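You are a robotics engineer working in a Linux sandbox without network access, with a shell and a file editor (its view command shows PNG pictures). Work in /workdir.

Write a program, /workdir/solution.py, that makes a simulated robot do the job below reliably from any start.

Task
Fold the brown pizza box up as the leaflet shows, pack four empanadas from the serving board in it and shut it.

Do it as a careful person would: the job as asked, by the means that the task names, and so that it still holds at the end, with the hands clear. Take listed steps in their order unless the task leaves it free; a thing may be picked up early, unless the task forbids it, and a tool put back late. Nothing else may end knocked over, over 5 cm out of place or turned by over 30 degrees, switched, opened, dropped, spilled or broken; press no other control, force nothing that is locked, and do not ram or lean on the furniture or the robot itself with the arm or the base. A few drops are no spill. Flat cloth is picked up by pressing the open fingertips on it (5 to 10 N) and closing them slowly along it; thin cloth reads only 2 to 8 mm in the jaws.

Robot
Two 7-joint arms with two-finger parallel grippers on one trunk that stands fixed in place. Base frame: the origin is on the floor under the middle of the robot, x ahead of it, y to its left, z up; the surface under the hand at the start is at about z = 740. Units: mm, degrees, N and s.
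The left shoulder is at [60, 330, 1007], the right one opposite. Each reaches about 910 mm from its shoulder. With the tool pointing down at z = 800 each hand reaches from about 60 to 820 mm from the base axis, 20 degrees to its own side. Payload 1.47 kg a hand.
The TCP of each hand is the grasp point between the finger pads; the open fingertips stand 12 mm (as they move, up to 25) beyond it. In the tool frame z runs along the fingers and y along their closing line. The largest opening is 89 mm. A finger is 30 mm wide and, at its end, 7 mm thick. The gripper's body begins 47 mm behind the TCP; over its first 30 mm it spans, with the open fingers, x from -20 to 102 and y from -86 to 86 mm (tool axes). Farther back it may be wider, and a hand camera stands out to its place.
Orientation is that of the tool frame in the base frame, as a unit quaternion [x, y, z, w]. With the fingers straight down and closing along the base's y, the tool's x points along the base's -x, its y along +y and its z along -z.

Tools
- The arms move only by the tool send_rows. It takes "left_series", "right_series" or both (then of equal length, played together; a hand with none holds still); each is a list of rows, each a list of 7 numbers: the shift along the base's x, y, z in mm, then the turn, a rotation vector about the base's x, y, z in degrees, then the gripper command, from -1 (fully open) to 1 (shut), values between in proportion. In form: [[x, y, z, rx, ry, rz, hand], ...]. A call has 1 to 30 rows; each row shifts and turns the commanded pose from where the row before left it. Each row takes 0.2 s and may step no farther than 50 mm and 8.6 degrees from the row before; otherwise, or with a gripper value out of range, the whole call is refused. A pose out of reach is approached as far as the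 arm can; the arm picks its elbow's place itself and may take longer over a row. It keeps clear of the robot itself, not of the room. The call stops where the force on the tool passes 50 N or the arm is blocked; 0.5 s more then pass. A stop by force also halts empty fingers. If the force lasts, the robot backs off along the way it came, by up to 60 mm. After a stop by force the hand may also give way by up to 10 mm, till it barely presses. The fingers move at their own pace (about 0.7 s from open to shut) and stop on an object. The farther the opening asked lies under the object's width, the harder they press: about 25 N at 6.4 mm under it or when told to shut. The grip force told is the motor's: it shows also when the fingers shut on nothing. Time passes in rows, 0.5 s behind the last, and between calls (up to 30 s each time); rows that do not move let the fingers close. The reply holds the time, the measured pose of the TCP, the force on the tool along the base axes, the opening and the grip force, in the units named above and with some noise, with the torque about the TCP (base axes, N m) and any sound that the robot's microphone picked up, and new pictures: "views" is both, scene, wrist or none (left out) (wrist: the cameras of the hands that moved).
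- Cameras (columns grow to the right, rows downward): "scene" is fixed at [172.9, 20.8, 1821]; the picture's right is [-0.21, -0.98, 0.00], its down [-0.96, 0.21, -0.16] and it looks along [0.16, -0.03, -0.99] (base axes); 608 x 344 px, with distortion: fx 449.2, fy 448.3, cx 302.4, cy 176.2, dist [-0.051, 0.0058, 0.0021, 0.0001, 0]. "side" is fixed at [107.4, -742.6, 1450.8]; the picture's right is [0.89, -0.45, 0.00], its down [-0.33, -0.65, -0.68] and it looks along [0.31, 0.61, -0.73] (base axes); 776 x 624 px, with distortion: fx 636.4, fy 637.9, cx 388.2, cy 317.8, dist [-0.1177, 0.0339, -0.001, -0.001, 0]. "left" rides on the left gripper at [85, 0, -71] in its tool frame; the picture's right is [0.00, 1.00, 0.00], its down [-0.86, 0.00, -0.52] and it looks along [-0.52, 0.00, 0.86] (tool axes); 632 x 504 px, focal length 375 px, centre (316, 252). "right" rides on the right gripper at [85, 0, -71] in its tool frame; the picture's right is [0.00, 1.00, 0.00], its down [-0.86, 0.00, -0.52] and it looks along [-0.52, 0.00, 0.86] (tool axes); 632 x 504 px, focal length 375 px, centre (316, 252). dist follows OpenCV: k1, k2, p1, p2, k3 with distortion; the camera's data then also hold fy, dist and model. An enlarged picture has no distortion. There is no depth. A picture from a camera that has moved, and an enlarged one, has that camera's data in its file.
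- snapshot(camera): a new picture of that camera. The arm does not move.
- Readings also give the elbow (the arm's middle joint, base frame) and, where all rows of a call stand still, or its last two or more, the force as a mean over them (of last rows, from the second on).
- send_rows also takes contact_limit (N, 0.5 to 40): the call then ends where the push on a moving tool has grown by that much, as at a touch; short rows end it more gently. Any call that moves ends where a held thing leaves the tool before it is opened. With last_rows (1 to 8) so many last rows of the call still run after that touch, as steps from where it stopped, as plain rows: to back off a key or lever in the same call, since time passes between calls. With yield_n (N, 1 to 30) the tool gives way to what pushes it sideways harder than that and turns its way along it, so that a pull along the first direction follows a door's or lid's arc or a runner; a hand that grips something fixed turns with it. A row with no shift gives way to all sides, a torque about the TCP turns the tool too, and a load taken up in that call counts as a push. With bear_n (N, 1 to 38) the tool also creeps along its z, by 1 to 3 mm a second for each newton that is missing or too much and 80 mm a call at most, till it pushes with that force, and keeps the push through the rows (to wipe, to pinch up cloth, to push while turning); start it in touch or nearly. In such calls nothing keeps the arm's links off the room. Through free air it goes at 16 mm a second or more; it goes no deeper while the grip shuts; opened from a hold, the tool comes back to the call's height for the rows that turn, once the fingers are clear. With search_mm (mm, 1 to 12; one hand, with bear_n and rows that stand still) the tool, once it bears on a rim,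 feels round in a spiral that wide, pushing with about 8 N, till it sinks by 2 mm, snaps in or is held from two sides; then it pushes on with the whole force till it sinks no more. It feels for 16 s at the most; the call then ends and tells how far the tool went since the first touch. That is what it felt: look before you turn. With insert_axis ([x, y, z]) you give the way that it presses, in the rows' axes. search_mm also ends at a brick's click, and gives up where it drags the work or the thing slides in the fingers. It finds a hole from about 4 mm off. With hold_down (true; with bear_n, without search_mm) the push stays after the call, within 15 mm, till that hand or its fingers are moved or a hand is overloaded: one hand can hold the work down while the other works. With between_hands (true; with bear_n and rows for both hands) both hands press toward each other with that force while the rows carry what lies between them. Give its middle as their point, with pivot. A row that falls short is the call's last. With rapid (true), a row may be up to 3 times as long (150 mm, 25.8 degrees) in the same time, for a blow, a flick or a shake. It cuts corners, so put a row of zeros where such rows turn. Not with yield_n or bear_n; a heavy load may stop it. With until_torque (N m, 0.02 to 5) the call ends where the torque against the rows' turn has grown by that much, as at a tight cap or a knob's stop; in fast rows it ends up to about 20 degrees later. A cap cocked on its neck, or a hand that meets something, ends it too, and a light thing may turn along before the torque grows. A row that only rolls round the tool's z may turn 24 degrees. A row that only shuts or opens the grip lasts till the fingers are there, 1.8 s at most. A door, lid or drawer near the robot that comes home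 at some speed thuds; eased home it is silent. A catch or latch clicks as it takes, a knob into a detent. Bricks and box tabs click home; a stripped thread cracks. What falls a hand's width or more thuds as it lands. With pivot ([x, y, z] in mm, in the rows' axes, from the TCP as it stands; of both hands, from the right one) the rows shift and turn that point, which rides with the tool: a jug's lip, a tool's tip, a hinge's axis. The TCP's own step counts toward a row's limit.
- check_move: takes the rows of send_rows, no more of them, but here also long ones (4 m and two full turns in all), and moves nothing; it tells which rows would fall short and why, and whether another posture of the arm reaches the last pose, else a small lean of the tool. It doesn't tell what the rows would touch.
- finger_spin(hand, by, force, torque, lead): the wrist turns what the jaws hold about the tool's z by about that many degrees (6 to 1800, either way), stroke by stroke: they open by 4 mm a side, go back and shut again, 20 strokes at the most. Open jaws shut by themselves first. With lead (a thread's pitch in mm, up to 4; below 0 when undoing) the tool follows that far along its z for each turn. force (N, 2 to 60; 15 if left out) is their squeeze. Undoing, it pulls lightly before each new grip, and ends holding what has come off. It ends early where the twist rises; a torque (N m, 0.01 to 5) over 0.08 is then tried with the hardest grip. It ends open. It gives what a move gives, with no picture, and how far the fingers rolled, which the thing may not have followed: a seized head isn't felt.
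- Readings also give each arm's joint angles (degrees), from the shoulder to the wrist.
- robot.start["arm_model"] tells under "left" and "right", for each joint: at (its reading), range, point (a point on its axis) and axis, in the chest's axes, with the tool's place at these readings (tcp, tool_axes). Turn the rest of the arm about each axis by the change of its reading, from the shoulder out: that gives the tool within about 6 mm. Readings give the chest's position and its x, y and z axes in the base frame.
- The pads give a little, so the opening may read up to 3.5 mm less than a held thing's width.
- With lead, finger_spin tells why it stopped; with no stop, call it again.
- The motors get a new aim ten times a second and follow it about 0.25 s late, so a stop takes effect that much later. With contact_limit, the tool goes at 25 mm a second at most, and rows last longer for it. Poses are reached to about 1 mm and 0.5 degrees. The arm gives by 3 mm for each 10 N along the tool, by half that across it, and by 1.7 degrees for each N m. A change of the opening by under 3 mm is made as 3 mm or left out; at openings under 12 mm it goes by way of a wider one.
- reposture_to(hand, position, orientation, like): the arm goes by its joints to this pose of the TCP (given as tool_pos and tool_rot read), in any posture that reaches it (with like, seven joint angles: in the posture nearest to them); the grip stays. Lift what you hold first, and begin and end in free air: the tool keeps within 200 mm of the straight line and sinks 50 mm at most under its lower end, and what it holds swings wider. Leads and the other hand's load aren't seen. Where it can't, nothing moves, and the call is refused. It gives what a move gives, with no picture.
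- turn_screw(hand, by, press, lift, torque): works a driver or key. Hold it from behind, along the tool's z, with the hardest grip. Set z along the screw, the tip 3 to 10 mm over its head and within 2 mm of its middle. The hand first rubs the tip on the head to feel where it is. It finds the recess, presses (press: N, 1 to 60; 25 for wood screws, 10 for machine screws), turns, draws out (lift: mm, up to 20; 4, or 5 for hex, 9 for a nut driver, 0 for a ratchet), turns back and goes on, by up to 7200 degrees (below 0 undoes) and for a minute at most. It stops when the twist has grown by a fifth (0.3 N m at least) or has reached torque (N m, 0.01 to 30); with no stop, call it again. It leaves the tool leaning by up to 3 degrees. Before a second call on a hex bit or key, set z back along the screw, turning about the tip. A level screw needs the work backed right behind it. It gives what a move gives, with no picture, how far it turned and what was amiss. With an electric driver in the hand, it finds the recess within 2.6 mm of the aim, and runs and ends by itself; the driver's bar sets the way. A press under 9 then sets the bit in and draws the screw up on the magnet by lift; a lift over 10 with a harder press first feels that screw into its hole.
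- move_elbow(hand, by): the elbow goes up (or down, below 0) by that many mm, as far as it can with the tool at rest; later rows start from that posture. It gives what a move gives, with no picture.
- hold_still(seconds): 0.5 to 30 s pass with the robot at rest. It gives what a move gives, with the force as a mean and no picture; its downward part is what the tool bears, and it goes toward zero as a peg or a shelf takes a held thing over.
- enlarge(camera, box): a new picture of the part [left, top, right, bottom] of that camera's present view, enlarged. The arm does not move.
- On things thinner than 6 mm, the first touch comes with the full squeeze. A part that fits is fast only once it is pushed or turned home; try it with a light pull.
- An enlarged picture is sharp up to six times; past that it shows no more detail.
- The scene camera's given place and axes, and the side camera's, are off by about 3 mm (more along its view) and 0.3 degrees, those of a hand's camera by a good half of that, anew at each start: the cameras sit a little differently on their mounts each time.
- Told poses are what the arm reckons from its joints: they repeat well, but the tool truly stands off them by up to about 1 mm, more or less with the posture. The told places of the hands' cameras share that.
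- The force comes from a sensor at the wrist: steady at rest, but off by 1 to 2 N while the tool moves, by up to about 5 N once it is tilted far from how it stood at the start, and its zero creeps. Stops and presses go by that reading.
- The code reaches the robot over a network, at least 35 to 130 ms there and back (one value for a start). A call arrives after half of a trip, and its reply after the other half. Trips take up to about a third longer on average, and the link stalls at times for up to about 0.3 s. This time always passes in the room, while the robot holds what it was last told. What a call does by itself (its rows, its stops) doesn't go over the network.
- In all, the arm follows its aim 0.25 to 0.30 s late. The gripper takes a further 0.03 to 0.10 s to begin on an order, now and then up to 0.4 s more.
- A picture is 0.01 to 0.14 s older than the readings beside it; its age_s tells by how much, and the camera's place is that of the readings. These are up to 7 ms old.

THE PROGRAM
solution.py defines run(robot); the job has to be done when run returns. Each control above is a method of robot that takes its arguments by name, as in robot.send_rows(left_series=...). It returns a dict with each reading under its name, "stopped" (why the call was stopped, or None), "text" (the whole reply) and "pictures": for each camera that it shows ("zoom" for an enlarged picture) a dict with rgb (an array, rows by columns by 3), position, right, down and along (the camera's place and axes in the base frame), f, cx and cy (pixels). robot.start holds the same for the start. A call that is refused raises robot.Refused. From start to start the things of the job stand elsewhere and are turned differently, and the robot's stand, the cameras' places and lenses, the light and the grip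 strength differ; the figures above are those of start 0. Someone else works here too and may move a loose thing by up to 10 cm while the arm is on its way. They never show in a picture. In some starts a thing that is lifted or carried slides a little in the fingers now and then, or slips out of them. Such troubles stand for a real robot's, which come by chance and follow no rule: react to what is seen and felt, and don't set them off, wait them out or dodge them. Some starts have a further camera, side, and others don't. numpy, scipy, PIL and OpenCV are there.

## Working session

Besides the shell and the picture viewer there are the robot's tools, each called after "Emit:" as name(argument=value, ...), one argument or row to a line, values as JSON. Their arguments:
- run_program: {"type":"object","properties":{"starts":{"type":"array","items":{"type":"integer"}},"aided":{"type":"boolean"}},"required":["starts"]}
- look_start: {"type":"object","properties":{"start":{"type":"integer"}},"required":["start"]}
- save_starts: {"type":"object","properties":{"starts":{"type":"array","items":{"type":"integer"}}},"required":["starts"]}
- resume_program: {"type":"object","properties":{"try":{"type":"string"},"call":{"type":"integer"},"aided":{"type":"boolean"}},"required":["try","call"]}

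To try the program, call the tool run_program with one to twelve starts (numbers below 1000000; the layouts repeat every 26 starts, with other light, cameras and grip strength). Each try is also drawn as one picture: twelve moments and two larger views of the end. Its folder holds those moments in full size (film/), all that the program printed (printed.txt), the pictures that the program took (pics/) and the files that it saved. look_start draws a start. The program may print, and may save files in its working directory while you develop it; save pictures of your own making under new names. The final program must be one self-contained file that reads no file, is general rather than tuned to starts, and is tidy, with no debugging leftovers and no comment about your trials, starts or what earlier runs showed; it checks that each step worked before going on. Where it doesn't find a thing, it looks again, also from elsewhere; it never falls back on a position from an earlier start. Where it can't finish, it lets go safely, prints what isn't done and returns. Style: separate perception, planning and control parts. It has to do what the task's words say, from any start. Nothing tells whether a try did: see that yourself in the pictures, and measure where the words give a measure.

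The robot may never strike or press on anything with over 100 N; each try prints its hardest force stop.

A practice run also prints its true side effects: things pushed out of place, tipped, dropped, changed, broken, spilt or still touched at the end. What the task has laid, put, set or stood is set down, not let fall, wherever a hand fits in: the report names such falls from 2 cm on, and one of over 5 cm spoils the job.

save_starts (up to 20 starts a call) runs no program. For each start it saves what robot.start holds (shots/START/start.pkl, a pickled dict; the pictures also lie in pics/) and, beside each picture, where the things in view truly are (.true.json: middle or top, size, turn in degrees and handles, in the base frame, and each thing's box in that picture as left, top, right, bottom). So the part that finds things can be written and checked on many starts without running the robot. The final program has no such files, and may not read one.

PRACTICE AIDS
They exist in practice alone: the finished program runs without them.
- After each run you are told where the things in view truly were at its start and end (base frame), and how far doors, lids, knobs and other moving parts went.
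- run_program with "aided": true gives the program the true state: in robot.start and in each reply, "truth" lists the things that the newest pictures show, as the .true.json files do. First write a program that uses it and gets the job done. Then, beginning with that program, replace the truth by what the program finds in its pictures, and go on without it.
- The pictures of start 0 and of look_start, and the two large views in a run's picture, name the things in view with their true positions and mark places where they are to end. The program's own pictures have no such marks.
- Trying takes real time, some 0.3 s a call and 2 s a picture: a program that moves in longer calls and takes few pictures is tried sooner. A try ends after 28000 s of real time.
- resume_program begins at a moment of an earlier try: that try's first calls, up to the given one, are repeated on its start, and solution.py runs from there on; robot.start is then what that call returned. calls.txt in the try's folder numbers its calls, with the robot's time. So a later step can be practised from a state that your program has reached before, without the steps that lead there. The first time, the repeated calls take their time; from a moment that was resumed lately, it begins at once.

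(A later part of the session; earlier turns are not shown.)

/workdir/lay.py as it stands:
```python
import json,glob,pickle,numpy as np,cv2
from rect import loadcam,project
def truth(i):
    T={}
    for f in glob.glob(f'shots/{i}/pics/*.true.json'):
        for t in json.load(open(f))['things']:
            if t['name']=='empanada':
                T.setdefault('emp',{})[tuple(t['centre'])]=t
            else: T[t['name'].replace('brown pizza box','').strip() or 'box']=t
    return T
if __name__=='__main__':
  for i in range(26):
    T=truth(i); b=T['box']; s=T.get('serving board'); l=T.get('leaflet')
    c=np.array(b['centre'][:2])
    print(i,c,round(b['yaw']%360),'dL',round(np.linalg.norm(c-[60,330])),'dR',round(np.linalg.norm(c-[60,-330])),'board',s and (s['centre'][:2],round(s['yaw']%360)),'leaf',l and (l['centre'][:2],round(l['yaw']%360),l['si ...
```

```bash
cd /workdir && cat src/p2_plan.py src/p3_ctrl.py
```

```text
# ----------------------------------------------------------------------------------------------
# Planning
# ----------------------------------------------------------------------------------------------

OPEN = 88.9
FINGER_HALF = 15.0


class Pose(NamedTuple):
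    """A hand's TCP, orientation and opening, and the least number of rows to get there."""
    position: np.ndarray
    rotation: np.ndarray
    opening: float = 0.0
    rows: int = 1

    def slow(self, rows):
        return self._replace(rows=rows)

    def opened(self, opening):
        return self._replace(opening=opening)

    def moved(self, shift):
        return self._replace(position=self.position + shift, rows=1)

    def on(self, box):
        """This box-frame pose in the base frame."""
        return self._replace(position=box.to_base(self.position), rotation=box.axes @ self.rotation)


def tip_length(opening):
    """How far the fingertips stand beyond the TCP; the fingers swing on 55 mm links."""
    return math.sqrt(55 ** 2 - (opening / 2 - 9) ** 2) - 29.9


def tool_axes(x, z):
    return np.array([x, np.cross(z, x), z]).T


def heading(azimuth):
    return np.array([cos(azimuth), sin(azimuth), 0.0])


def tool_down(azimuth, lean=0.0):
    """Fingers down with the camera toward azimuth, and the hand leaning that way by lean."""
    return turned(heading(azimuth + 90), lean) @ tool_axes(heading(azimuth), -W)


def tips_at(point, rotation, opening=0.0, lead=0.0):
    """Pose with the fingertips at point; with lead, their edge that faces away from the camera."""
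    return Pose(np.asarray(point, float) - rotation @ [-lead, 0, tip_length(opening)], rotation, opening)


def presser(u, v, azimuth, lean=0.0, opening=OPEN, w=CARD):
    """Pose in which the fingertips just touch the card."""
    return tips_at((u, v, w + 14 * abs(sin(lean))), tool_down(azimuth, lean), opening)


def side_holder(side):
    return presser(-side * 62, -15, 180 if side == NEAR else 0)


BACK_EAR_HOLDER = presser(0, -60, 270, 12)
FRONT_HOLDER = presser(0, 68, 90, 15)
LID_HOLDER = presser(0, -22, 270, 12)


def side_pusher(side, out, w):
    """Shut fingers with their narrow side out mm outside a side wall's crease."""
    return tips_at((side * (SIDE_U + out), 10, w), tool_down(0 if side == NEAR else 180, -2), lead=FINGER_HALF)


def ear_pusher(side, end, angle, radius=46, w=8):
    azimuth = 90 if end == BACK else 30 if side == NEAR else 150
    point = side * (SIDE_U - radius * sin(angle)), end * (EAR_V + radius * cos(angle)), w
    return tips_at(point, tool_down(azimuth))


def front_pusher(out, w):
    return tips_at((0, -WALL_V - out, w), tool_down(270, -2), lead=FINGER_HALF)


def front_jaws(inner, w, outer=None):
    """Jaws across the front wall, with their pads at these distances outside its crease."""
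    outer = inner if outer is None else outer
    return tips_at((15, -WALL_V - (inner + outer) / 2, w), tool_down(180), outer - inner)


def lid_pusher(out, w):
    return tips_at((0, LID_V + out, w), tool_down(90, -2), lead=FINGER_HALF)


def slope(angle):
    return np.array([0, cos(angle), sin(angle)])


def lid_frame(wall, lid):
    """The lid's crease, the direction along the lid, and the direction out of its inner face."""
    crease = WALL_V * V + CARD / 2 * W + (LID_V - WALL_V) * slope(wall)
    return crease, slope(wall + lid), slope(wall + lid + 90)


def flap_crease(wall, lid):
    crease, along, _ = lid_frame(wall, lid)
    return crease + (FLAP_V - LID_V) * along


def flap_jaws(wall, lid, flap, depth, opening=0.0, elevation=None):
    """Jaws reaching depth mm over the end of the lid's flap, in line with it unless told otherwise."""
    way = slope(wall + lid + flap)
    rotation = tool_axes(-U, -way if elevation is None else -slope(elevation))
    return tips_at(flap_crease(wall, lid) + (FLAP_LENGTH - depth) * way, rotation, opening)


def wing_jaws(wall, lid, side, angle, along_lid, opening=0.0):
    """Jaws on a wing that is folded by angle, coming along the lid from its free end."""
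    crease, along, inward = lid_frame(wall, lid)
    way = side * cos(angle) * U + sin(angle) * inward
    return tips_at(crease + side * WING_U * U + along_lid * along + 30 * way, tool_axes(way, -along), opening)


def wing_squeezer(wall, lid, side, out, along_lid=112, rear=-8, front=24):
    """Jaws astride the lid's edge, out mm outside a wing's crease, with their pads behind and before it."""
    crease, along, inward = lid_frame(wall, lid)
    rotation = tool_axes(cos(14) * side * U - sin(14) * along, -cos(14) * along - sin(14) * side * U)
    point = crease + side * (WING_U + out) * U + along_lid * along + (rear + front) / 2 * inward
    return tips_at(point, rotation, front - rear)


SLOTS = ((-54, -23), (54, -23), (-54, 39), (54, 39))


def lid_closer(wall, lid, radius, sink=0.0, lean=15):
    """A fingertip behind the lid: at the flap's crease while the lid is low, then radius mm up the lid."""
    crease, along, inward = lid_frame(wall, lid)
    if wall + lid < 75:
        point = flap_crease(wall, lid) - CARD / 2 * inward - 25 * slope(75)
    else:
        point = crease + radius * along + (sink - CARD / 2) * inward
    return tips_at(point + 25 * U, tool_down(90, lean), lead=FINGER_HALF)


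def flap_guide(v, w):
    return tips_at((-25, v, w), tool_down(270, 12), lead=FINGER_HALF)


def lookout(hand, x):
    """Base-frame pose from which a hand's camera overlooks its half of the table."""
    if hand == "left":
        return Pose(np.array([x, 170, 1185.0]), tool_down(90, -18), OPEN)
    return Pose(np.array([x, -330, 1185.0]), tool_down(270, -15), OPEN)


CALIBRATION_POSES = {
    "right": [tips_at((u, v, w), tool_down(azimuth), OPEN)
              for u, v, w, azimuth in ((0, 255, 170, 90), (-105, 110, 200, 180), (0, -110, 170, 270))],
    "left": [tips_at((u, v, w), tool_down(azimuth), OPEN)
             for u, v, w, azimuth in ((0, -120, 170, 270), (-95, -80, 200, 180), (0, -50, 190, 90))],
}


def side_station(side):
    return [("left", side_holder(side)), *(("right", side_pusher(side, *p)) for p in ((57, 0), (55, 130), (-55, 11)))]


def ear_station(hand, end):
    return [(hand, ear_pusher(side, end, *p)) for side in (NEAR, FAR) for p in ((-78, 58), (-78, 58, 110), (0,), (140,))]


def lid_station():
    wall, lid = 32, 17
    poses = [flap_jaws(0, 14, 0, -40, 30, 35), flap_jaws(92, 10, -14, 22), flap_jaws(20, 2, 104, 24)]
    for side in (NEAR, FAR):
        poses += [wing_jaws(wall, lid, side, 0, 121, 40), wing_jaws(wall, lid, side, 105, 121),
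                  wing_squeezer(wall, lid, side, 55, 195), wing_squeezer(wall, lid, side, 48)]
    return [("left", LID_HOLDER), *(("right", pose) for pose in poses)]


STATIONS = {
    "far side": side_station(FAR),
    "near side": side_station(NEAR),
    "back ears": [("left", BACK_EAR_HOLDER), *ear_station("right", BACK)],
    "front": [("right", FRONT_HOLDER), *ear_station("left", FRONT), ("left", front_pusher(107, 0))],
    "lid": [("right", lid_pusher(200, 0)), *lid_station()],
    "packing": [("left", tips_at((u, v, w), tool_down(180), 54)) for u, v in SLOTS for w in (7, 100)],
    "closing": [("right", lid_closer(26, 17, 0)), ("right", lid_closer(91, 76, 70)), ("left", flap_guide(-150, 130))],
}


def hand_points(pose):
    """Points that outline the fingers, the gripper's body, the camera and the wrist."""
    finger, body = pose.opening / 2 + 7, 62 + 0.27 * pose.opening
    points = [(x, s * y, z) for s in (-1, 1) for x, y, z in (
        (-FINGER_HALF, finger, tip_length(pose.opening)), (FINGER_HALF, finger, tip_length(pose.opening)),
        (0, body, -50), (104, 25, -55), (-65, 20, -100), (0, 55, -247))]
    return pose.position + np.array(points) @ pose.rotation.T


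class Arm:
    """An arm's kinematics, from the model that the robot gives."""

    def __init__(self, start, hand):
        model, chest = start["arm_model"][hand], np.array(start["chest axes"]).T
        self.at = np.array(model["at"], float)
        self.low, self.high = np.array(model["range"], float).T
        self.points = np.array(model["point"]) @ chest.T + start["chest position"]
        self.axes = np.array([unit(chest @ axis) for axis in model["axis"]])
        self.tcp = chest @ model["tcp"] + start["chest position"]
        self.tool = chest @ np.array(model["tool_axes"]).T
        self.shoulder = self.points[1]

    def forward(self, joints):
        """The TCP, the tool's axes and the Jacobian at these joint angles."""
        rot, shift, points, axes = np.eye(3), np.zeros(3), [], []
        for point, axis, angle in zip(self.points, self.axes, joints - self.at):
            points.append(rot @ point + shift)
            axes.append(rot @ axis)
            turn = turned(axis, angle)
            rot, shift = rot @ turn, shift + rot @ (point - turn @ point)
        tcp = rot @ self.tcp + shift
        return tcp, rot @ self.tool, np.vstack([np.cross(axes, tcp - points).T, np.transpose(axes)])

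    def inverse(self, pose):
        """Joint angles with the elbow straight up that reach a pose, or None."""
        way = pose.position - 200 * pose.rotation[:, 2] - self.shoulder
        joints = np.array([math.degrees(math.atan2(way[1], way[0])) * self.axes[0, 2], 17, 0, 109, 0, 52, 0])
        camera = self.forward(joints)[1].T @ pose.rotation[:, 0]
        joints[6] = math.degrees(math.atan2(camera[1], camera[0])) * np.sign(self.axes[6] @ self.tool[:, 2])
        free, weight = [0, 1, 3, 4, 5, 6], np.array([1 / 300] * 3 + [1] * 3)
        for _ in range(60):
            tcp, rotation, jacobian = self.forward(joints)
            error = weight * np.r_[pose.position - tcp, np.radians(to_rotvec(pose.rotation @ rotation.T))]
            if np.abs(error).max() < 2e-3:
                joints[6] = wrap(joints[6])
                return joints
            jacobian = weight[:, None] * jacobian[:, free]
            step = np.degrees(jacobian.T @ np.linalg.solve(jacobian @ jacobian.T + 1e-3 * np.eye(6), error))
            joints[free] += step * min(1, 28 / np.abs(step).max())
        return None

    def reach_margin(self, tcp, tool_z):
        """How far the wrist is inside the shell that it can reach, for arrays of poses."""
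        way = tcp - 247 * tool_z - self.shoulder
        length = np.linalg.norm(way, axis=-1)
        across = np.sqrt(np.maximum(0, 1 - ((way * tool_z).sum(-1) / length) ** 2))
        stretch = length - 76 * across
        return np.minimum(622 - stretch, stretch - 150)


class Placer:
    """Chooses where the box should lie, so that both hands reach it and touch nothing else."""

    YAW, YAW_RANGE, ENOUGH = 188, 16, 12

    def __init__(self, arms, room):
        self.arms, self.room = arms, room

    @staticmethod
    def spread_out(places, points, shift=1):
        """Box-frame points (or, without shift, directions) at each of the places (x, y, yaw)."""
        c, s = (f(np.radians(places[:, 2:])) for f in (np.cos, np.sin))
        u, v, w = np.atleast_2d(points).T
        return np.stack([shift * places[:, :1] + c * u - s * v, shift * places[:, 1:2] + s * u + c * v,
                         shift * TABLE_Z + w + 0 * c], -1)

    def robot_clearance(self, points):
        return np.minimum.reduce([np.linalg.norm(points[..., :2] - arm.shoulder[:2], axis=-1) - 85
                                  for arm in self.arms.values()])

    def reach(self, places, poses):
        return np.minimum.reduce([self.arms[hand].reach_margin(
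            self.spread_out(places, pose.position), self.spread_out(places, pose.rotation[:, 2], 0))[:, 0]
            for hand, pose in poses])

    def margin(self, places, poses):
        """The least room, in mm, that these hand poses leave with the box at each place."""
        points = self.spread_out(places, np.concatenate([hand_points(pose) for _, pose in poses]))
        corners = self.spread_out(places, [(u, v, 0) for u in (-SIDE_U, SIDE_U) for v in (-WALL_V, WALL_V)])
        return np.minimum.reduce([
            self.reach(places, poses), self.room.clearance(points).min(1) - 12,
            self.robot_clearance(points).min(1) - 30, self.room.read(self.room.inset, corners).min(1),
            3 * (self.YAW_RANGE - np.abs(wrap(places[:, 2] - self.YAW)))])

    def box_clearance(self, places, box):
        points = self.spread_out(places, box.to_local(box.place(RIM_PANEL, RIM)[::6]))
        return np.minimum(self.room.clearance(points), self.robot_clearance(points)).min(1)

    def choose(self, box, station, movers):
        """A better place for the work at this station, or None if the box may stay where it is."""
        here = np.array([[box["x"], box["y"], self.YAW + wrap(box["yaw"] - self.YAW)]])
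        now = self.margin(here, STATIONS[station])[0]
        if now >= 0:
            return None
        places = np.mgrid[290:620:10, -330:40:10, 172:205:4].reshape(3, -1).T.astype(float)
        places = places[self.reach(places, movers) > -5]
        margin = self.margin(places, STATIONS[station])
        places, margin = places[margin > now + 5], margin[margin > now + 5]
        score = np.minimum(margin, self.ENOUGH) - 0.01 * np.linalg.norm((places - here) * [1, 1, 3], axis=1)
        names = list(STATIONS)
        for rank, later in enumerate(names[names.index(station) + 1:]):
            score += 0.25 * 0.6 ** rank * np.clip(self.margin(places, STATIONS[later]), -30, self.ENOUGH)
        tight = self.box_clearance(here, box)[0]
        for share in np.linspace(1, 0.125, 8):
            free = self.box_clearance(here + share * (places - here), box) >= min(12, tight - 2 + 14 * share)
            places, score = places[free], score[free]
        if not len(places):
            return None
        return box.changed(dict(zip(("x", "y", "yaw"), places[np.argmax(score)])))


def outward(arm, point):
    """Azimuth from an arm's shoulder to a point; a camera turned that way has the wrist mid-range."""
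    return math.degrees(math.atan2(point[1] - arm.shoulder[1], point[0] - arm.shoulder[0]))


def grasp_azimuth(arm, room, empanada):
    """Which way the camera should face to take an empanada across its width."""
    middle = outward(arm, empanada.foot)

    def merit(azimuth):
        points = hand_points(tips_at(empanada.foot, tool_down(azimuth), 62))
        twist = abs(azimuth - middle)
        return min(room.leaflet_clearance(points).min(), 20) - 0.02 * twist - 3 * max(0, twist - 150)

    return max((middle + wrap(empanada.yaw + flip - middle) for flip in (0, 180)), key=merit)


# ----------------------------------------------------------------------------------------------
# Control
# ----------------------------------------------------------------------------------------------

class Rig:
    """Moves the hands through base-frame poses and keeps track of what they were last told."""

    ROWS_PER_CALL = 30
    GIVE, SIDEWAYS_GIVE = 0.5, 0.17

    def __init__(self, robot):
        self.robot, self.reply = robot, robot.start
        self.arms = {hand: Arm(robot.start, hand) for hand in HANDS}
        self.told = {hand: self.measured(hand) for hand in HANDS}
        self.zero = {hand: np.zeros(3) for hand in HANDS}
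        self.holding = {}
        self.clicks = 0

    def measured(self, hand):
        return Pose(np.array(self.reply[hand + "_tool_pos"], float),
                    Rotation.from_quat(self.reply[hand + "_tool_rot"]).as_matrix(), self.opening(hand))

    def opening(self, hand):
        return float(self.reply[hand + "_opening"])

    def grip_force(self, hand):
        return float(self.reply[hand + "_gripper_force"])

    def force(self, hand):
        return np.array(self.reply[hand + "_ft_force"], float) - self.zero[hand]

    def tare(self, hand):
        self.zero[hand] = np.array(self.reply[hand + "_ft_force"], float)

    def tip_height(self, hand):
        pose = self.measured(hand)
        return pose.position[2] + pose.rotation[2, 2] * tip_length(pose.opening) - TABLE_Z

    def sync(self, hand):
        self.told[hand] = self.measured(hand).opened(self.told[hand].opening)

    @staticmethod
    def interpolate(start, way, step):
        """One pose for each row that it takes to follow the way."""
        poses = []
        for goal in way:
            shift, turn = goal.position - start.position, to_rotvec(goal.rotation @ start.rotation.T)
            count = max(goal.rows, math.ceil(np.linalg.norm(shift) / step), math.ceil(np.linalg.norm(turn) / 8))
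            poses += [Pose(start.position + share * shift, from_rotvec(share * turn) @ start.rotation,
                           start.opening + share * (goal.opening - start.opening))
                      for share in np.arange(1, count + 1) / count]
            start = goal
        return poses

    @staticmethod
    def row(start, goal):
        return [*map(float, goal.position - start.position), *map(float, to_rotvec(goal.rotation @ start.rotation.T)),
                float(np.clip(1 - 2 * goal.opening / OPEN, -1, 1))]

    def move(self, step=40, carrying=False, **ways):
        """Lead hands (left=, right=) through lists of poses; further arguments go to send_rows.

        Returns True if a contact_limit ended the move. Raises Failed if anything else stops it.
        """
        plans = {hand: self.interpolate(self.told[hand], ways.pop(hand), step) for hand in HANDS if hand in ways}
        while any(plans.values()):
            count = min(self.ROWS_PER_CALL, max(map(len, plans.values())))
            batch = {hand: (plan + [(plan or [self.told[hand]])[-1]] * count)[:count] for hand, plan in plans.items()}
            self.reply = self.robot.send_rows(**ways, **{
                hand + "_series": list(map(self.row, [self.told[hand]] + poses, poses))
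                for hand, poses in batch.items()})
            self.clicks += sum(heard.count("click") for heard in re.findall("heard:.*", self.reply["text"]))
            stop = self.reply["stopped"] or ("out of reach" if "out of reach" in self.reply["text"] else None)
            if not stop:
                self.told.update({hand: poses[-1] for hand, poses in batch.items()})
                plans = {hand: plan[count:] for hand, plan in plans.items()}
                continue
            row = re.search(r"row (\d+)", stop)
            done = min(int(row.group(1)), count) if row else count
            for hand, poses in batch.items():
                self.told[hand] = self.measured(hand).opened(poses[done - 1].opening)
            if "contact_limit" in ways and "as much as was asked" in stop:
                return True
            if carrying or "held thing left" not in stop:
                raise Failed("a move was cut short: " + stop)
            plans = {hand: self.interpolate(self.told[hand], plan[done:] or batch[hand][-1:], 1.2 * step)
                     for hand, plan in plans.items()}
        return False

    def travel(self, hand, pose):
        """Go through free air by the joints, which also brings the elbow back up."""
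        joints = self.arms[hand].inverse(pose)
        if joints is None:
            raise Failed(f"the {hand} hand can't reach {np.round(pose.position)}")
        if abs(pose.opening - self.told[hand].opening) > 1:
            self.move(**{hand: [self.told[hand].opened(pose.opening).slow(1)]})
        try:
            self.reply = self.robot.reposture_to(
                hand=hand, position=pose.position.tolist(), like=joints.tolist(),
                orientation=Rotation.from_matrix(pose.rotation).as_quat().tolist())
        except self.robot.Refused as refusal:
            raise Failed(f"the {hand} arm has no way there: {refusal}")
        self.sync(hand)
        if self.reply["stopped"]:
            raise Failed("a move was cut short: " + self.reply["stopped"])
        self.tare(hand)

    def pressed(self, hand, pose, force):
        """What to command so that a hand, which gives under load, presses straight down at pose."""
        inward = unit((self.arms[hand].shoulder - pose.position) * [1, 1, 0])
        return pose.moved(force * (self.SIDEWAYS_GIVE * inward - self.GIVE * W))

    def hold(self, hand, pose, force):
        """Press down at pose, from just above it, and keep pressing while the other hand works."""
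        self.holding[hand] = pose
        self.move(**{hand: [pose.moved(-W).slow(4), self.pressed(hand, pose, force).slow(5)]})
        self.move(**{hand: [self.told[hand].slow(5)]}, bear_n=float(force), hold_down=True)
        if self.force(hand)[2] < 0.6 * force:
            raise Failed(f"the {hand} hand finds nothing to press on")

    def release(self, hand):
        pose = self.holding.pop(hand, None)
        if pose:
            self.move(**{hand: [pose.moved(2 * W).slow(3), pose.moved(130 * W)]})
            self.sync(hand)
```

```bash
cd /workdir && cat src/p4_job.py dry.py
```

```text
class Step(NamedTuple):
    """A step of the job: where it is done, how, which creases it moves, and what it must achieve."""
    name: str
    station: str
    act: object
    creases: tuple
    done: object


class Job:
    """The steps of the job, each checked and, if need be, repeated."""

    TRIES = 4
    HOLD_FORCE, SLIDE_FORCE = 30, 9
    LOCKED_FRONT = {"front wall": 89.5, "wall top": 90, "inner wall": 90, "near side": 89.4, "far side": 89.4,
                    "near front ear": 88, "far front ear": 88}

    def __init__(self, robot):
        self.rig, self.eyes = Rig(robot), Eyes(robot)
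        self.box = self.room = self.holder = None
        self.locked = ()
        self.views = []

    def steps(self):
        def folded(name, station, act, creases, least, also=()):
            return Step(name, station, act, (*creases, *also), lambda: all(self.box[c] > least for c in creases))

        def ears(end):
            return [ear_name(side, end) for side in (NEAR, FAR)]

        return [
            *(folded(f"folding the {side_name(side)} up", side_name(side), partial(self.fold_side, side),
                     [side_name(side)], 72, [ear_name(side, FRONT), ear_name(side, BACK)]) for side in (FAR, NEAR)),
            folded("folding the back ears in", "back ears", partial(self.fold_ears, BACK), ears(BACK), 60),
            folded("folding the front ears in", "front", partial(self.fold_ears, FRONT), ears(FRONT), 60),
            Step("folding and locking the front wall", "front", self.fold_front, (), lambda: bool(self.locked)),
            folded("raising the back wall", "lid", self.raise_back_wall, ["back wall"], 18, ["lid"]),
            *(folded(f"folding the lid's {wing_name(side)}", "lid", partial(self.fold_wing, side),
                     [wing_name(side)], 82) for side in (FAR, NEAR)),
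            folded("folding the lid's flap", "lid", self.fold_flap, ["flap"], 35, ["back wall", "lid"]),
            Step("packing four empanadas", "packing", self.pack, (), lambda: len(self.sort_empanadas()[0]) == 4),
            Step("shutting the box", "closing", self.shut, ("lid",), lambda: self.box["lid"] > 82),
        ]

    def run(self):
        steps = self.steps()
        while steps and self.carry_out(steps[0]):
            steps.pop(0)
        self.let_go()
        print("Not done: " + "; ".join(step.name for step in steps) if steps else "The box is packed and shut.")

    def carry_out(self, step):
        fresh = self.room is not None
        for _ in range(self.TRIES):
            try:
                if not fresh:
                    self.survey(step.creases)
                    if step.done():
                        return True
                self.place(step.station)
                step.act()
                self.survey(step.creases)
                if step.done():
                    return True
                raise Failed("the pictures don't show it done")
            except Failed as trouble:
                print(f"Trouble with {step.name}: {trouble}")
                self.let_go()
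                fresh = False
        return False

    def let_go(self):
        """Free both hands and draw them back from the box."""
        rig = self.rig
        for hand in sorted(HANDS, key=lambda hand: hand in rig.holding):
            try:
                rig.release(hand)
                if rig.tip_height(hand) < 230:
                    rig.sync(hand)
                    pose = rig.told[hand].opened(min(OPEN, rig.opening(hand) + 14))
                    back = pose.moved(-70 * pose.rotation[:, 2])
                    rig.move(**{hand: [pose.slow(3), back, back.moved(70 * W)]}, step=20)
            except Failed as trouble:
                print(f"Trouble drawing the {hand} hand back: {trouble}")
        self.holder = None

    # Looking

    def survey(self, unsure=()):
        """Overlook the table with each free hand, and find the box and what stands round it."""
        hands = [hand for hand in HANDS if hand not in self.rig.holding]
        x = float(np.clip(self.box["x"] + 20, 400, 500)) if self.box else 470.0
        for shift in (0, -70, 50):
            for hand in hands:
                self.rig.travel(hand, lookout(hand, x + shift))
            self.views = [self.eyes.look(hand) for hand in hands]
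            fit = self.box and track_box(self.views, self.box, self.locked, unsure)
            if not (fit and fit.sure()):
                extra = [self.eyes.look("scene")] if shift else []
                found = find_box(self.views + extra, self.box or Box({"x": x, "y": 0, "yaw": 180})).box
                fit = track_box(self.views, found, self.locked, unsure)
            if fit.sure():
                self.box = fit.box
                if len(hands) == len(HANDS):
                    self.room = Room(self.views, self.box)
                return
        raise Failed("the box can't be made out")

    def look(self, hand, unsure=()):
        """Measure the box again from where a hand stands, just before it touches."""
        view = self.eyes.look(hand)
        fit = track_box([view], self.box, self.locked, unsure)
        if fit.contradicted():
            raise Failed("the box isn't as expected")
        moved = np.linalg.norm(fit.box.origin - self.box.origin) + 2 * abs(wrap(fit.box["yaw"] - self.box["yaw"]))
        self.box = fit.box
        if moved > 25:
            raise Failed("the box has moved")
        return view

    def calibrate(self):
        """Learn how the hand cameras sit on their mounts by looking at the blank from all round."""
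        views = list(self.views)
        for hand, poses in CALIBRATION_POSES.items():
            home = self.rig.told[hand]
            for pose in poses:
                self.travel(hand, pose)
                views.append(self.look(hand))
            self.rig.travel(hand, home)
        fit = Fit(views, self.box, {"x": 5, "y": 5, "yaw": 2}, calibrate=True)
        if fit.support() < 0.85:
            raise Failed("the pictures of the blank disagree")
        self.box, self.eyes.mounts = fit.box, fit.mounts

    def expect(self, angles):
        self.box = self.box.changed(angles)

    # Moving in the box frame

    def move(self, **arguments):
        return self.rig.move(**{name: [pose.on(self.box) for pose in value] if name in HANDS else value
                                for name, value in arguments.items()})

    def travel(self, hand, pose):
        self.rig.travel(hand, pose.on(self.box))

    def force(self, hand):
        return self.rig.force(hand) @ self.box.axes

    def approach(self, hand, pose):
        """Bring a hand to just above pose, looking on the way and feeling for walls in the way."""
        self.travel(hand, pose.moved(190 * W))
        self.look(hand)
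        self.move(**{hand: [pose.moved(70 * W)]})
        if self.move(**{hand: [pose.moved(4 * W)]}, step=5, contact_limit=5):
            raise Failed(f"the {hand} hand met something on its way down")

    def hold(self, hand, pose):
        """Hold the base down with one hand, unless that hand holds it there already."""
        if self.holder is not pose:
            self.unhold()
            self.approach(hand, pose)
            self.rig.hold(hand, pose.on(self.box), self.HOLD_FORCE)
            self.holder = pose

    def unhold(self):
        """End any hold, and look round with both hands."""
        if self.rig.holding:
            for hand in HANDS:
                self.rig.release(hand)
            self.holder = None
            self.survey()

    # Sliding the box to where the hands can work on it

    def place(self, station):
        if any(pose is self.holder for _, pose in STATIONS[station]):
            return
        self.unhold()
        for _ in range(3):
            if self.locked:
                movers = [("left", front_jaws(-18.5, 25, 11.5))]
            else:
                flat = self.box["front wall"] + self.box["wall top"] + self.box["inner wall"] < 10
                movers = [("left", presser(0, -158 if flat else -30, 270, 6, 0)), ("right", presser(0, 200, 90, 0, 0))]
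            goal = Placer(self.rig.arms, self.room).choose(self.box, station, movers)
            if goal is None:
                break
            self.slide(dict(movers), goal)
            self.survey()
        if not self.eyes.mounts:
            self.calibrate()

    def slide(self, movers, goal):
        """Slide the box to goal: a tray by its front wall, a blank under a fingertip of each hand."""
        for hand, pose in movers.items():
            self.approach(hand, pose)
        start = self.box
        change = {"x": goal["x"] - start["x"], "y": goal["y"] - start["y"], "yaw": wrap(goal["yaw"] - start["yaw"])}
        count = math.ceil((math.hypot(change["x"], change["y"]) + 3.5 * abs(change["yaw"])) / 10) + 1
        boxes = [start.changed({name: start[name] + share * change[name] for name in change})
                 for share in np.linspace(0, 1, count + 1)]

        def way(hand):
            pose = movers[hand]
            if self.locked:
                held = [pose.opened(0).on(box) for box in boxes]
            else:
                held = [self.rig.pressed(hand, pose.on(box), self.SLIDE_FORCE) for box in boxes]
            return [pose.on(start).slow(5), held[0].slow(5), *held, held[-1].slow(2),
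                    pose.moved(2 * W).on(goal).slow(5), pose.moved(130 * W).on(goal)]

        self.rig.move(**{hand: way(hand) for hand in movers})
        self.box = goal

    # Folding

    def lift_edge(self, hand, pusher, out, crease, length, push, top):
        """Lift a flat panel by pressing the fingers' narrow side on its cut edge and swinging it up.

        pusher(distance, w) is the pose at that distance from the crease, in the direction out.
        """
        for _ in range(4):
            self.travel(hand, pusher(length + 7, 130))
            self.look(hand, [crease])
            start = max(0.0, self.box[crease])
            edge = length * cos(start)
            self.move(**{hand: [pusher(length + 7, 4)]})
            if start > 35:
                return
            self.rig.tare(hand)
            away = unit((self.rig.told[hand].position - self.rig.arms[hand].shoulder) * [1, 1, 0])
            rise = -0.2 * (self.box.axes @ out) @ away
            pose = pusher(edge - push / 3, -0.8 + rise * push * 2 / 3)
            self.move(**{hand: [pusher(length + 7, -0.4).slow(5), pusher(edge + 1, -0.8).slow(4), pose.slow(4)]})
            for _ in range(4):
                force = self.force(hand)
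                if force @ out > push - 1.5 and force[2] < 5:
                    break
                more = np.clip(push - force @ out, 0, 8)
                pose = pose.moved(-out * self.rig.GIVE * more + W * (rise * more + 0.4 * (force[2] - 2)))
                self.move(**{hand: [pose]}, step=2)
            self.move(**{hand: [pose.moved(out * (length * cos(a) - edge) + W * (length * (sin(a) - sin(start)) + 0.5))
                                for a in np.arange(start + 4, top + 1, 4)]})
            if self.force(hand) @ out > 2:
                return
            self.move(**{hand: [pusher(length + 7, length * sin(top)), pusher(length + 7, 130)]})
        raise Failed(f"the {crease} slips off the fingers")

    def fold_side(self, side):
        """Lift a side and press it right over, so that it springs back to about upright."""
        pusher = partial(side_pusher, side)
        self.hold("left", side_holder(side))
        self.lift_edge("right", pusher, side * U, side_name(side), SIDE_HEIGHT, push=15, top=52)
        way = [pusher(*p) for p in ((13, 36), (-10, 36), (-46, 36), (-51, 26), (-54, 16), (-55, 11))]
        self.expect({side_name(side): 82, ear_name(side, FRONT): -30, ear_name(side, BACK): -30})
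        self.move(right=way, step=5)
        pose = way[-1]
        for _ in range(4):
            if self.rig.tip_height("right") < 18.6 or self.force("right")[2] > 33:
                break
            pose = pose.moved([-side * 0.5, 0, -4])
            self.move(right=[pose], step=2)
        self.move(right=[pusher(-48, 36), pusher(-15, 38), pusher(0, 38).slow(4), pusher(14, 38).slow(6),
                         pusher(25, 45)], step=8)
        self.move(right=[pusher(35, 150)])
        self.rig.release("left")
        self.holder = None

    def fold_ears(self, end):
        """Sweep both ears at one end well past square, so that they stay about square."""
        hand, holder, last = ("right", ("left", BACK_EAR_HOLDER), 148) if end == BACK else \
            ("left", ("right", FRONT_HOLDER), 135)
        self.hold(*holder)
        for side in (NEAR, FAR):
            name, pusher = ear_name(side, end), partial(ear_pusher, side, end)
            if self.box[name] > 60:
                continue
            self.travel(hand, pusher(-78, 58, 150))
            self.look(hand, [name])
            self.expect({name: 83})
            self.move(**{hand: [pusher(-78, 58), *map(pusher, np.linspace(-65, last, 18)),
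                                *map(pusher, np.linspace(last - 10, 35, 8)), pusher(35, 46, 150)]})

    def fold_front(self):
        """Raise the front wall, roll the inner wall over the ears and press its tabs into their slots."""
        self.hold("right", FRONT_HOLDER)
        self.lift_edge("left", front_pusher, -V, "front wall", 100, push=15, top=52)
        self.expect({"front wall": 33})
        self.move(left=[front_pusher(35, 80), front_pusher(15, 82), front_pusher(50, 78), front_pusher(95, 70),
                        front_pusher(105, 130)], step=9)
        self.move(left=[front_jaws(105, 150)])
        self.look("left", ["front wall"])
        start = self.box["front wall"]
        if start < 20:
            raise Failed("the front wall fell back")
        self.move(left=[front_jaws(112 * cos(start) + 11, 100 * sin(start) - 7),
                        *(front_jaws(100 * cos(a) + 8.5, 100 * sin(a) - 9) for a in np.arange(start + 2, 88, 5)),
                        front_jaws(8.5, 91)])
        self.move(left=[front_jaws(3 - 42 * sin(a) + 1.5 * cos(a), 49 + 42 * cos(a) + 5 * sin(a))
                        for a in np.linspace(5, 90, 16)] + [front_jaws(-38, 55, 12).slow(5)])
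        self.move(left=[front_jaws(-36, 44, 12), front_jaws(-34, 35, 5), front_jaws(-26, 22, 3),
                        front_jaws(-16, 16, 2)], step=4)
        self.expect(self.LOCKED_FRONT)
        self.rig.clicks = 0
        for _ in range(3):
            self.lock_front()
            if self.rig.clicks >= 2:
                self.locked = tuple(self.LOCKED_FRONT)
                self.move(left=[front_jaws(-4, 150)])
                return
            self.move(left=[front_jaws(-30, 70, 8), front_jaws(-30, 22, 6)], step=10)
        raise Failed("the tabs don't click into their slots")

    def lock_front(self):
        """Pinch the inner wall upright at its foot, then press the wall's top down."""
        pinch = front_jaws(-18, 6, 2).opened(0)
        self.move(left=[front_jaws(-27, 22, 4).slow(3), front_jaws(-27, 6, 4).slow(6), pinch.slow(6)])
< truncated lines 319-393 >
...          for s in np.linspace(0.15, 1, 7)])
        self.move(right=[flap_jaws(wall, lid, 57, 24, 40).slow(5), flap_jaws(wall, lid, 57, -70, 40)], step=20)

    def lid_angles(self):
        return self.box["back wall"], self.box["lid"], self.box["flap"]

    # Packing

    BOARD_Z, FLOOR_Z = TABLE_Z + 12, TABLE_Z + CARD
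    GRIP_FORCE, GRIP_STIFFNESS = 3.8, 1.35

    def in_box(self, point):
        u, v, _ = self.box.to_local(point)
        return abs(u) < SIDE_U and abs(v) < WALL_V

    def sort_empanadas(self):
        """The empanadas in the latest survey: those in their slots, by slot, and the others."""
        seen = []
        for view in self.views:
            seen += [e for e in find_empanadas(view, self.BOARD_Z) if not self.in_box(e.foot)]
            seen += [e for e in find_empanadas(view, self.FLOOR_Z) if self.in_box(e.foot)]
        packed, loose, taken = {}, [], []
        for empanada in sorted(seen, key=lambda e: -e.score):
            if len(taken) == 4 or any(np.linalg.norm(empanada.foot - foot) < 32 for foot in taken):
                continue
            taken.append(empanada.foot)
            offsets = np.abs(self.box.to_local(empanada.foot)[:2] - SLOTS)
            slot = SLOTS[np.argmin(offsets.sum(1))]
            askew = abs(wrap(2 * (empanada.yaw - self.box["yaw"]))) / 2
            if offsets.max(1).min() < 14 and askew < 18:
                packed[slot] = empanada
            else:
                loose.append(empanada)
        return packed, loose

    def pack(self):
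        for _ in range(7):
            packed, loose = self.sort_empanadas()
            if len(packed) == 4:
                return
            if not loose:
                self.search_table()
                packed, loose = self.sort_empanadas()
            if not loose:
                raise Failed("an empanada is missing")
            slot = next(slot for slot in SLOTS if slot not in packed)
            self.carry(min(loose, key=lambda e: np.linalg.norm(e.foot - self.box.origin)), slot)
            self.survey()

    def search_table(self):
        """Add pictures from other places to the latest survey."""
        self.views.append(self.eyes.look("scene"))
        for x, y in ((560, 330), (380, 400), (470, 20)):
            self.rig.travel("left", Pose(np.array([x, y, 1130.0]), tool_down(0, -15), OPEN))
            self.views.append(self.eyes.look("left"))

    def measure_empanada(self, empanada):
        """Look at an empanada from right above it; returns it and the azimuth at which to take it."""
        for _ in range(3):
            azimuth = grasp_azimuth(self.rig.arms["left"], self.room, empanada)
            self.rig.travel("left", tips_at(empanada.foot + 135 * W, tool_down(azimuth), OPEN))
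            view = self.eyes.look("left")
            x, y, _ = empanada.foot
            ring = view.project(empanada.foot + np.array([[34 * heading(empanada.yaw + a) for a in (70, 110, 250, 290)]]))
            z = self.FLOOR_Z if self.in_box(empanada.foot) else \
                TABLE_Z if view.sample(view.table, ring).mean() > 0.6 else self.BOARD_Z
            found = find_empanadas(view, z, 1.0, (x - 110, x + 110), (y - 110, y + 110))
            if not found:
                break
            before, empanada = empanada, min(found, key=lambda e: np.linalg.norm(e.foot - empanada.foot))
            if np.linalg.norm((empanada.foot - before.foot)[:2]) < 15:
                return empanada, azimuth + wrap(2 * (empanada.yaw - azimuth)) / 2
        raise Failed("the empanada isn't where it was")

    def grip_gently(self, pose):
        """Close on an empanada till the grip is firm but leaves no dent; returns the pose that holds it."""
        asked = 46.0
        for _ in range(6):
            self.rig.move(left=[pose.opened(asked), pose.opened(asked).slow(3)])
            force = self.rig.grip_force("left")
            if force > self.GRIP_FORCE - 1:
                return pose.opened(asked)
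            less = min(3.0, (self.GRIP_FORCE - force) / self.GRIP_STIFFNESS)
            if less < 3:
                self.rig.move(left=[pose.opened(asked + 3.5), pose.opened(asked + 3.5)])
            asked -= less
        raise Failed("the jaws have missed the empanada")

    def carry(self, empanada, slot):
        empanada, azimuth = self.measure_empanada(empanada)
        rig = self.rig

        def at(foot, height, angle, opening):
            return tips_at(foot + height * W, tool_down(angle), 46).opened(opening)

        rig.move(left=[at(empanada.foot, 45, azimuth, 62)])
        if rig.move(left=[at(empanada.foot, 4, azimuth, 62)], step=5, contact_limit=2.5):
            raise Failed("the fingers met something beside the empanada")
        grip = self.grip_gently(at(empanada.foot, 4, azimuth, 62)).opening
        high = 72 + TABLE_Z - empanada.foot[2]
        rig.move(left=[at(empanada.foot, 14, azimuth, grip).slow(2), at(empanada.foot, high, azimuth, grip)],
                 step=20, carrying=True)

        def target():
            foot = self.box.to_base((*slot, CARD))
            middle = outward(rig.arms["left"], foot)
            return foot, middle + wrap(self.box["yaw"] + 180 - middle)

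        foot, angle = target()
        midway = at((foot + empanada.foot) / 2, high, (azimuth + angle) / 2, grip)
        rig.move(left=[midway, at(foot, 70, angle, grip)], step=30, carrying=True)
        try:
            self.look("left")
        except Failed:
            rig.move(left=[midway, at(empanada.foot, high, azimuth, grip), at(empanada.foot, 4, azimuth, grip)],
                     step=20, carrying=True)
            raise
        foot, angle = target()
        rig.move(left=[at(foot, 70, angle, grip), at(foot, 10, angle, grip), at(foot, 4, angle, grip).slow(3)],
                 step=15, carrying=True)
        rig.move(left=[at(foot, 4, angle, 54).slow(4), at(foot, 130, angle, 54)], step=25)

    # Shutting

    def shut(self):
        """Push the lid over with one hand while the other steers the flap in behind the front wall."""
        self.travel("left", flap_guide(-190, 170))
        wall, lid, _ = self.lid_angles()
        self.travel("right", lid_closer(wall, lid, 0).moved([0, 60, 130]))
        self.look("right")
        wall, lid, _ = self.lid_angles()
        first = lid_closer(wall, lid, 0)
        self.move(right=[first.moved([0, 20, 40]), first.moved(15 * V)])
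        self.move(right=[first], step=8)
        self.move(right=[lid_closer(wall + (92 - wall) * s, lid + (30 - lid) * s, 128 - 60 * max(0, s - 0.55))
                         for s in np.linspace(0.05, 1, 20)])
        self.move(right=[lid_closer(92, 30 + 20 * s, 101 - 20 * s, s) for s in np.linspace(0.2, 1, 5)]
                  + [lid_closer(92, 50 + 15 * s, 81 - 11 * s, 1 + s) for s in np.linspace(0.2, 1, 5)])
        if self.force("right")[2] > 9:
            raise Failed("the wings have caught on the sides")
        tips = [flap_crease(91, 65) - FLAP_LENGTH * slope(a) for a in np.linspace(26, 80, 10)]
        self.move(left=[flap_guide(tips[0][1] - 15, tips[0][2] - 12)])
        self.move(left=[flap_guide(v + 1, w - 12) for _, v, w in tips])
        self.move(left=[flap_guide(-64, 58).slow(5), flap_guide(-70, 58).slow(5)],
                  right=[lid_closer(91, 76, 70, 3, 8).slow(5), lid_closer(91, 83, 70, 4, 2).slow(5)])
        press = presser(-25, -55, 270, 12, 0, w=50)
        self.move(left=[flap_guide(-90, 62), flap_guide(-90, 110), press.moved(37 * W)], step=15)
        self.expect({"back wall": 88, "lid": 92, "flap": 88})
        self.move(left=[press.moved(10 * W).slow(5), press.slow(6)])
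        caught = self.force("left")[2] > 8
        self.move(left=[press.moved(37 * W), flap_guide(-150, 180)],
                  right=[tips_at((25, 30, 100), tool_down(90)), tips_at((25, 150, 190), tool_down(90))], step=20)
        if caught:
            raise Failed("the flap has caught on the front wall")


def run(robot):
    Job(robot).run()
import sys,pickle,glob,time
exec(''.join(open(f).read() for f in sorted(glob.glob('src/p*.py'))))
from lay import truth
def true_pose(T):
    b=T['box']; return dict(x=b['centre'][0],y=b['centre'][1],yaw=b['yaw']%360)
def seed_ik(arm,pose,q):
    q=q.copy(); free=[0,1,3,4,5,6]; w=np.array([1/300]*3+[1]*3)
    for _ in range(30):
        p,R,J=arm.forward(q); e=w*np.r_[pose.position-p,np.radians(to_rotvec(pose.rotation@R.T))]
        if np.abs(e).max()<2e-3: return q
        J=w[:,None]*J[:,free]; d=np.degrees(J.T@np.linalg.solve(J@J.T+1e-4*np.eye(6),e)); q[free]+=d*min(1,20/np.abs(d).max())
def chain(arm,q):
    rot,shift,P=np.eye(3),np.zeros(3),[]
    for p,a,d in zip(arm.points,arm.axes,q-arm.at):
        P.append(rot@p+shift); t=turned(a,d); rot,shift=rot@t,shift+rot@(p-t@p)
    tcp=rot@arm.tcp+shift; R=rot@arm.tool
    L=[P[1]-[0,0,200],P[1],P[2],P[3],P[4],P[6],tcp-100*R[:,2]]
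    return np.concatenate([np.linspace(a,b,8) for a,b in zip(L,L[1:])])
def hand_cloud(pose):
    f=pose.opening/2; t=tip_length(pose.opening); b=45+0.4*pose.opening
    P=[(x,s*(f+y),z) for s in(-1,1) for x in(-12,12) for y,z in((4,t),(8,t-25),(14,t-48))]+[(0,s*b,z) for s in(-1,1) for z in(-50,-80)]+[(x,y,z) for x,y,z in((100,0,-60),(100,0,-90),(60,0,-70),(-60,0,-110),(-35,0,-90),(0,0,-60))]+[(40*cos(a),50*sin(a),z) for a in range(0,360,45) for z in(-110,-150)]
    return pose.position+np.array(P)@pose.rotation.T
class Fake:
    class Refused(Exception): pass
    def __init__(s,start):
        s.start=start; s.arms={h:Arm(start,h) for h in HANDS}; s.q={h:np.array(start[h+'_joint angles'],float) for h in HANDS}
        s.pose={h:Pose(np.array(start[h+'_tool_pos']),Rotation.from_quat(start[h+'_tool_rot']).as_matrix(),88.9) for h in HANDS}; s.t=0; s.worst={}; s.tag=''; s.calls=0
    def note(s,k,v):
        if v<s.worst.get(k,(1e9,))[0]: s.worst[k]=(round(float(v)),s.tag)
    def check(s,jump=''):
        for h in HANDS:
            a=s.arms[h]; s.note('joint',min((s.q[h]-a.low).min(),(a.high-s.q[h]).min()))
            s.note('room',s.job.room.clearance(hand_points(s.pose[h])).min() if s.job.room else 999)
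            s.note('reach',a.reach_margin(s.pose[h].position,s.pose[h].rotation[:,2])); s.note('q5sing',abs(sin(s.q[h][5]))*57)
        A,B=(chain(s.arms[h],s.q[h]) for h in HANDS); s.note('arms'+jump,np.linalg.norm(A[:,None]-B,axis=2).min())
        A,B=(hand_cloud(s.pose[h]) for h in HANDS); s.note('hands'+jump,np.linalg.norm(A[:,None]-B,axis=2).min())
        if jump and s.job.box:
            R=s.job.box.place(RIM_PANEL,RIM); s.note('jumpbox',np.linalg.norm(hand_cloud(s.pose[s.jh])[:,None]-R,axis=2).min())
    def reply(s,**k):
        r=dict(stopped=None,text='heard: click, click',clock=s.t); s.calls+=1
        for h in HANDS:
            p=s.pose[h]; r.update({h+'_tool_pos':p.position,h+'_tool_rot':Rotation.from_matrix(p.rotation).as_quat(),h+'_opening':max(p.opening,3),h+'_gripper_force':3.5*(p.opening<44),h+'_ft_force':[0,0,30.*('bear_n' in k)]})
        return r
    def send_rows(s,left_series=None,right_series=None,**k):
        ser={h:v for h,v in(('left',left_series),('right',right_series)) if v}; n=len(next(iter(ser.values()))); assert n<=30 and all(len(v)==n for v in ser.values())
        for i in range(n):
            dt=0.2
            for h,v in ser.items():
                r=np.array(v[i]); assert np.linalg.norm(r[:3])<=50 and np.linalg.norm(r[3:6])<=8.6
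                p=s.pose[h]; s.pose[h]=Pose(p.position+r[:3],from_rotvec(r[3:6])@p.rotation,(1-r[6])/2*OPEN); q=seed_ik(s.arms[h],s.pose[h],s.q[h])
                if q is None: s.note('NOIK '+h,0)
                else: s.q[h]=q
                if 'contact_limit' in k: dt=max(dt,np.linalg.norm(r[:3])/25)
            s.t+=dt; s.check()
        s.t+=0.7; return s.reply(**k)
    def reposture_to(s,hand,position,orientation,like):
        q0=s.q[hand]; s.jh=hand
        for f in np.linspace(0.05,1,20):
            s.q[hand]=q0+f*(np.array(like)-q0); p,R,_=s.arms[hand].forward(s.q[hand]); s.pose[hand]=Pose(p,R,s.pose[hand].opening); s.check('J')
        s.t+=3; return s.reply()
def room_of(i,start,box):
    vs=[View(c,start['pictures'][c]) for c in('left','right','scene','side')]
    for v in vs[2:]: v.paper=v.paper&False; v.wood=v.wood&False; v.pastry=v.pastry*0
    vs[0].paper=vs[0].paper&False
    r=Room(vs,box); T=truth(i); E=np.array([e['centre'] for e in T['emp'].values()]); c=E.mean(0); d=np.linalg.svd(E-c)[2][0]; n=np.cross(W,d); g=table_grid(4)-c
    r.gap=np.hypot(np.maximum(0,np.abs(g@d)-158),np.maximum(0,np.abs(g@n)-73)); return r
class DryJob(Job):
    def survey(s,unsure=()):
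        x=float(np.clip(s.box['x']+20,400,500))
        for h in HANDS:
            if h not in s.rig.holding: s.rig.travel(h,lookout(h,x))
        s.room=s.ROOM
    def look(s,hand,unsure=()): s.rig.robot.t+=0.3
    def calibrate(s):
        for hand,poses in CALIBRATION_POSES.items():
            home=s.rig.told[hand]
            for p in poses: s.travel(hand,p)
            s.rig.travel(hand,home)
        s.eyes.mounts={1:1}
    def lift_edge(s,hand,pusher,out,*a,**k):
        s.force=lambda h:15*out; Job.lift_edge(s,hand,pusher,out,*a,**k); del s.force
    def slide(s,m,goal):
        s.moves.append('%s>(%d,%d,%d)'%(s.rig.robot.tag.split()[-1] if 0 else s.st[:6],goal['x'],goal['y'],goal['yaw'])); t=s.rig.robot.tag; s.rig.robot.tag='slide '+s.st; Job.slide(s,m,goal); s.rig.robot.tag=t
    def place(s,st):
        s.st=st; Job.place(s,st); b=s.box; m=Placer(s.rig.arms,s.room).margin(np.array([[b['x'],b['y'],b['yaw']]]),STATIONS[st])[0]
        if m<0: s.moves.append('[%s %d]'%(st,m))
    def carry_out(s,step):
        s.rig.robot.tag=step.name.replace('folding ','').replace('the ',''); return Job.carry_out(s,step)
    def sort_empanadas(s): return s.packed,s.loose
    def measure_empanada(s,e):
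        az=grasp_azimuth(s.rig.arms['left'],s.room,e); s.rig.travel('left',tips_at(e.foot+135*W,tool_down(az),OPEN)); return e,az
    def carry(s,e,slot):
        s.room=type('R',(),dict(clearance=s.ROOM.leaflet_clearance,leaflet_clearance=s.ROOM.leaflet_clearance))
        Job.carry(s,e,slot); s.packed[slot]=e; s.loose=[o for o in s.loose if o is not e]
for i in map(int,sys.argv[1:]) if len(sys.argv)>1 else range(26):
    start=pickle.load(open(f'shots/{i}/start.pkl','rb')); T=truth(i); f=Fake(start); j=DryJob(f); f.job=j; j.moves=[]
    j.box=Box(true_pose(T)); j.ROOM=room_of(i,start,j.box); j.packed={}; j.loose=[Empanada(np.array([*e['centre'][:2],752.]),e['yaw'],1) for e in T['emp'].values()]
    out=[]; _p=print; print=lambda *a:out.append(' '.join(map(str,a))); j.run(); print=_p
    lim={'joint':8,'room':5,'reach':-8,'arms':125,'armsJ':125,'hands':22,'handsJ':30,'jumpbox':25,'q5sing':12}
    print(i,'foot %d'%j.ROOM.foot[1] if j.ROOM.foot else 'NOFOOT','t=%d'%f.t,f.calls,' '.join(j.moves),{k:v for k,v in f.worst.items() if v[0]<lim.get(k,1)},out[:-1][:2] if 'Not' in out[-1] else '',flush=True)
```

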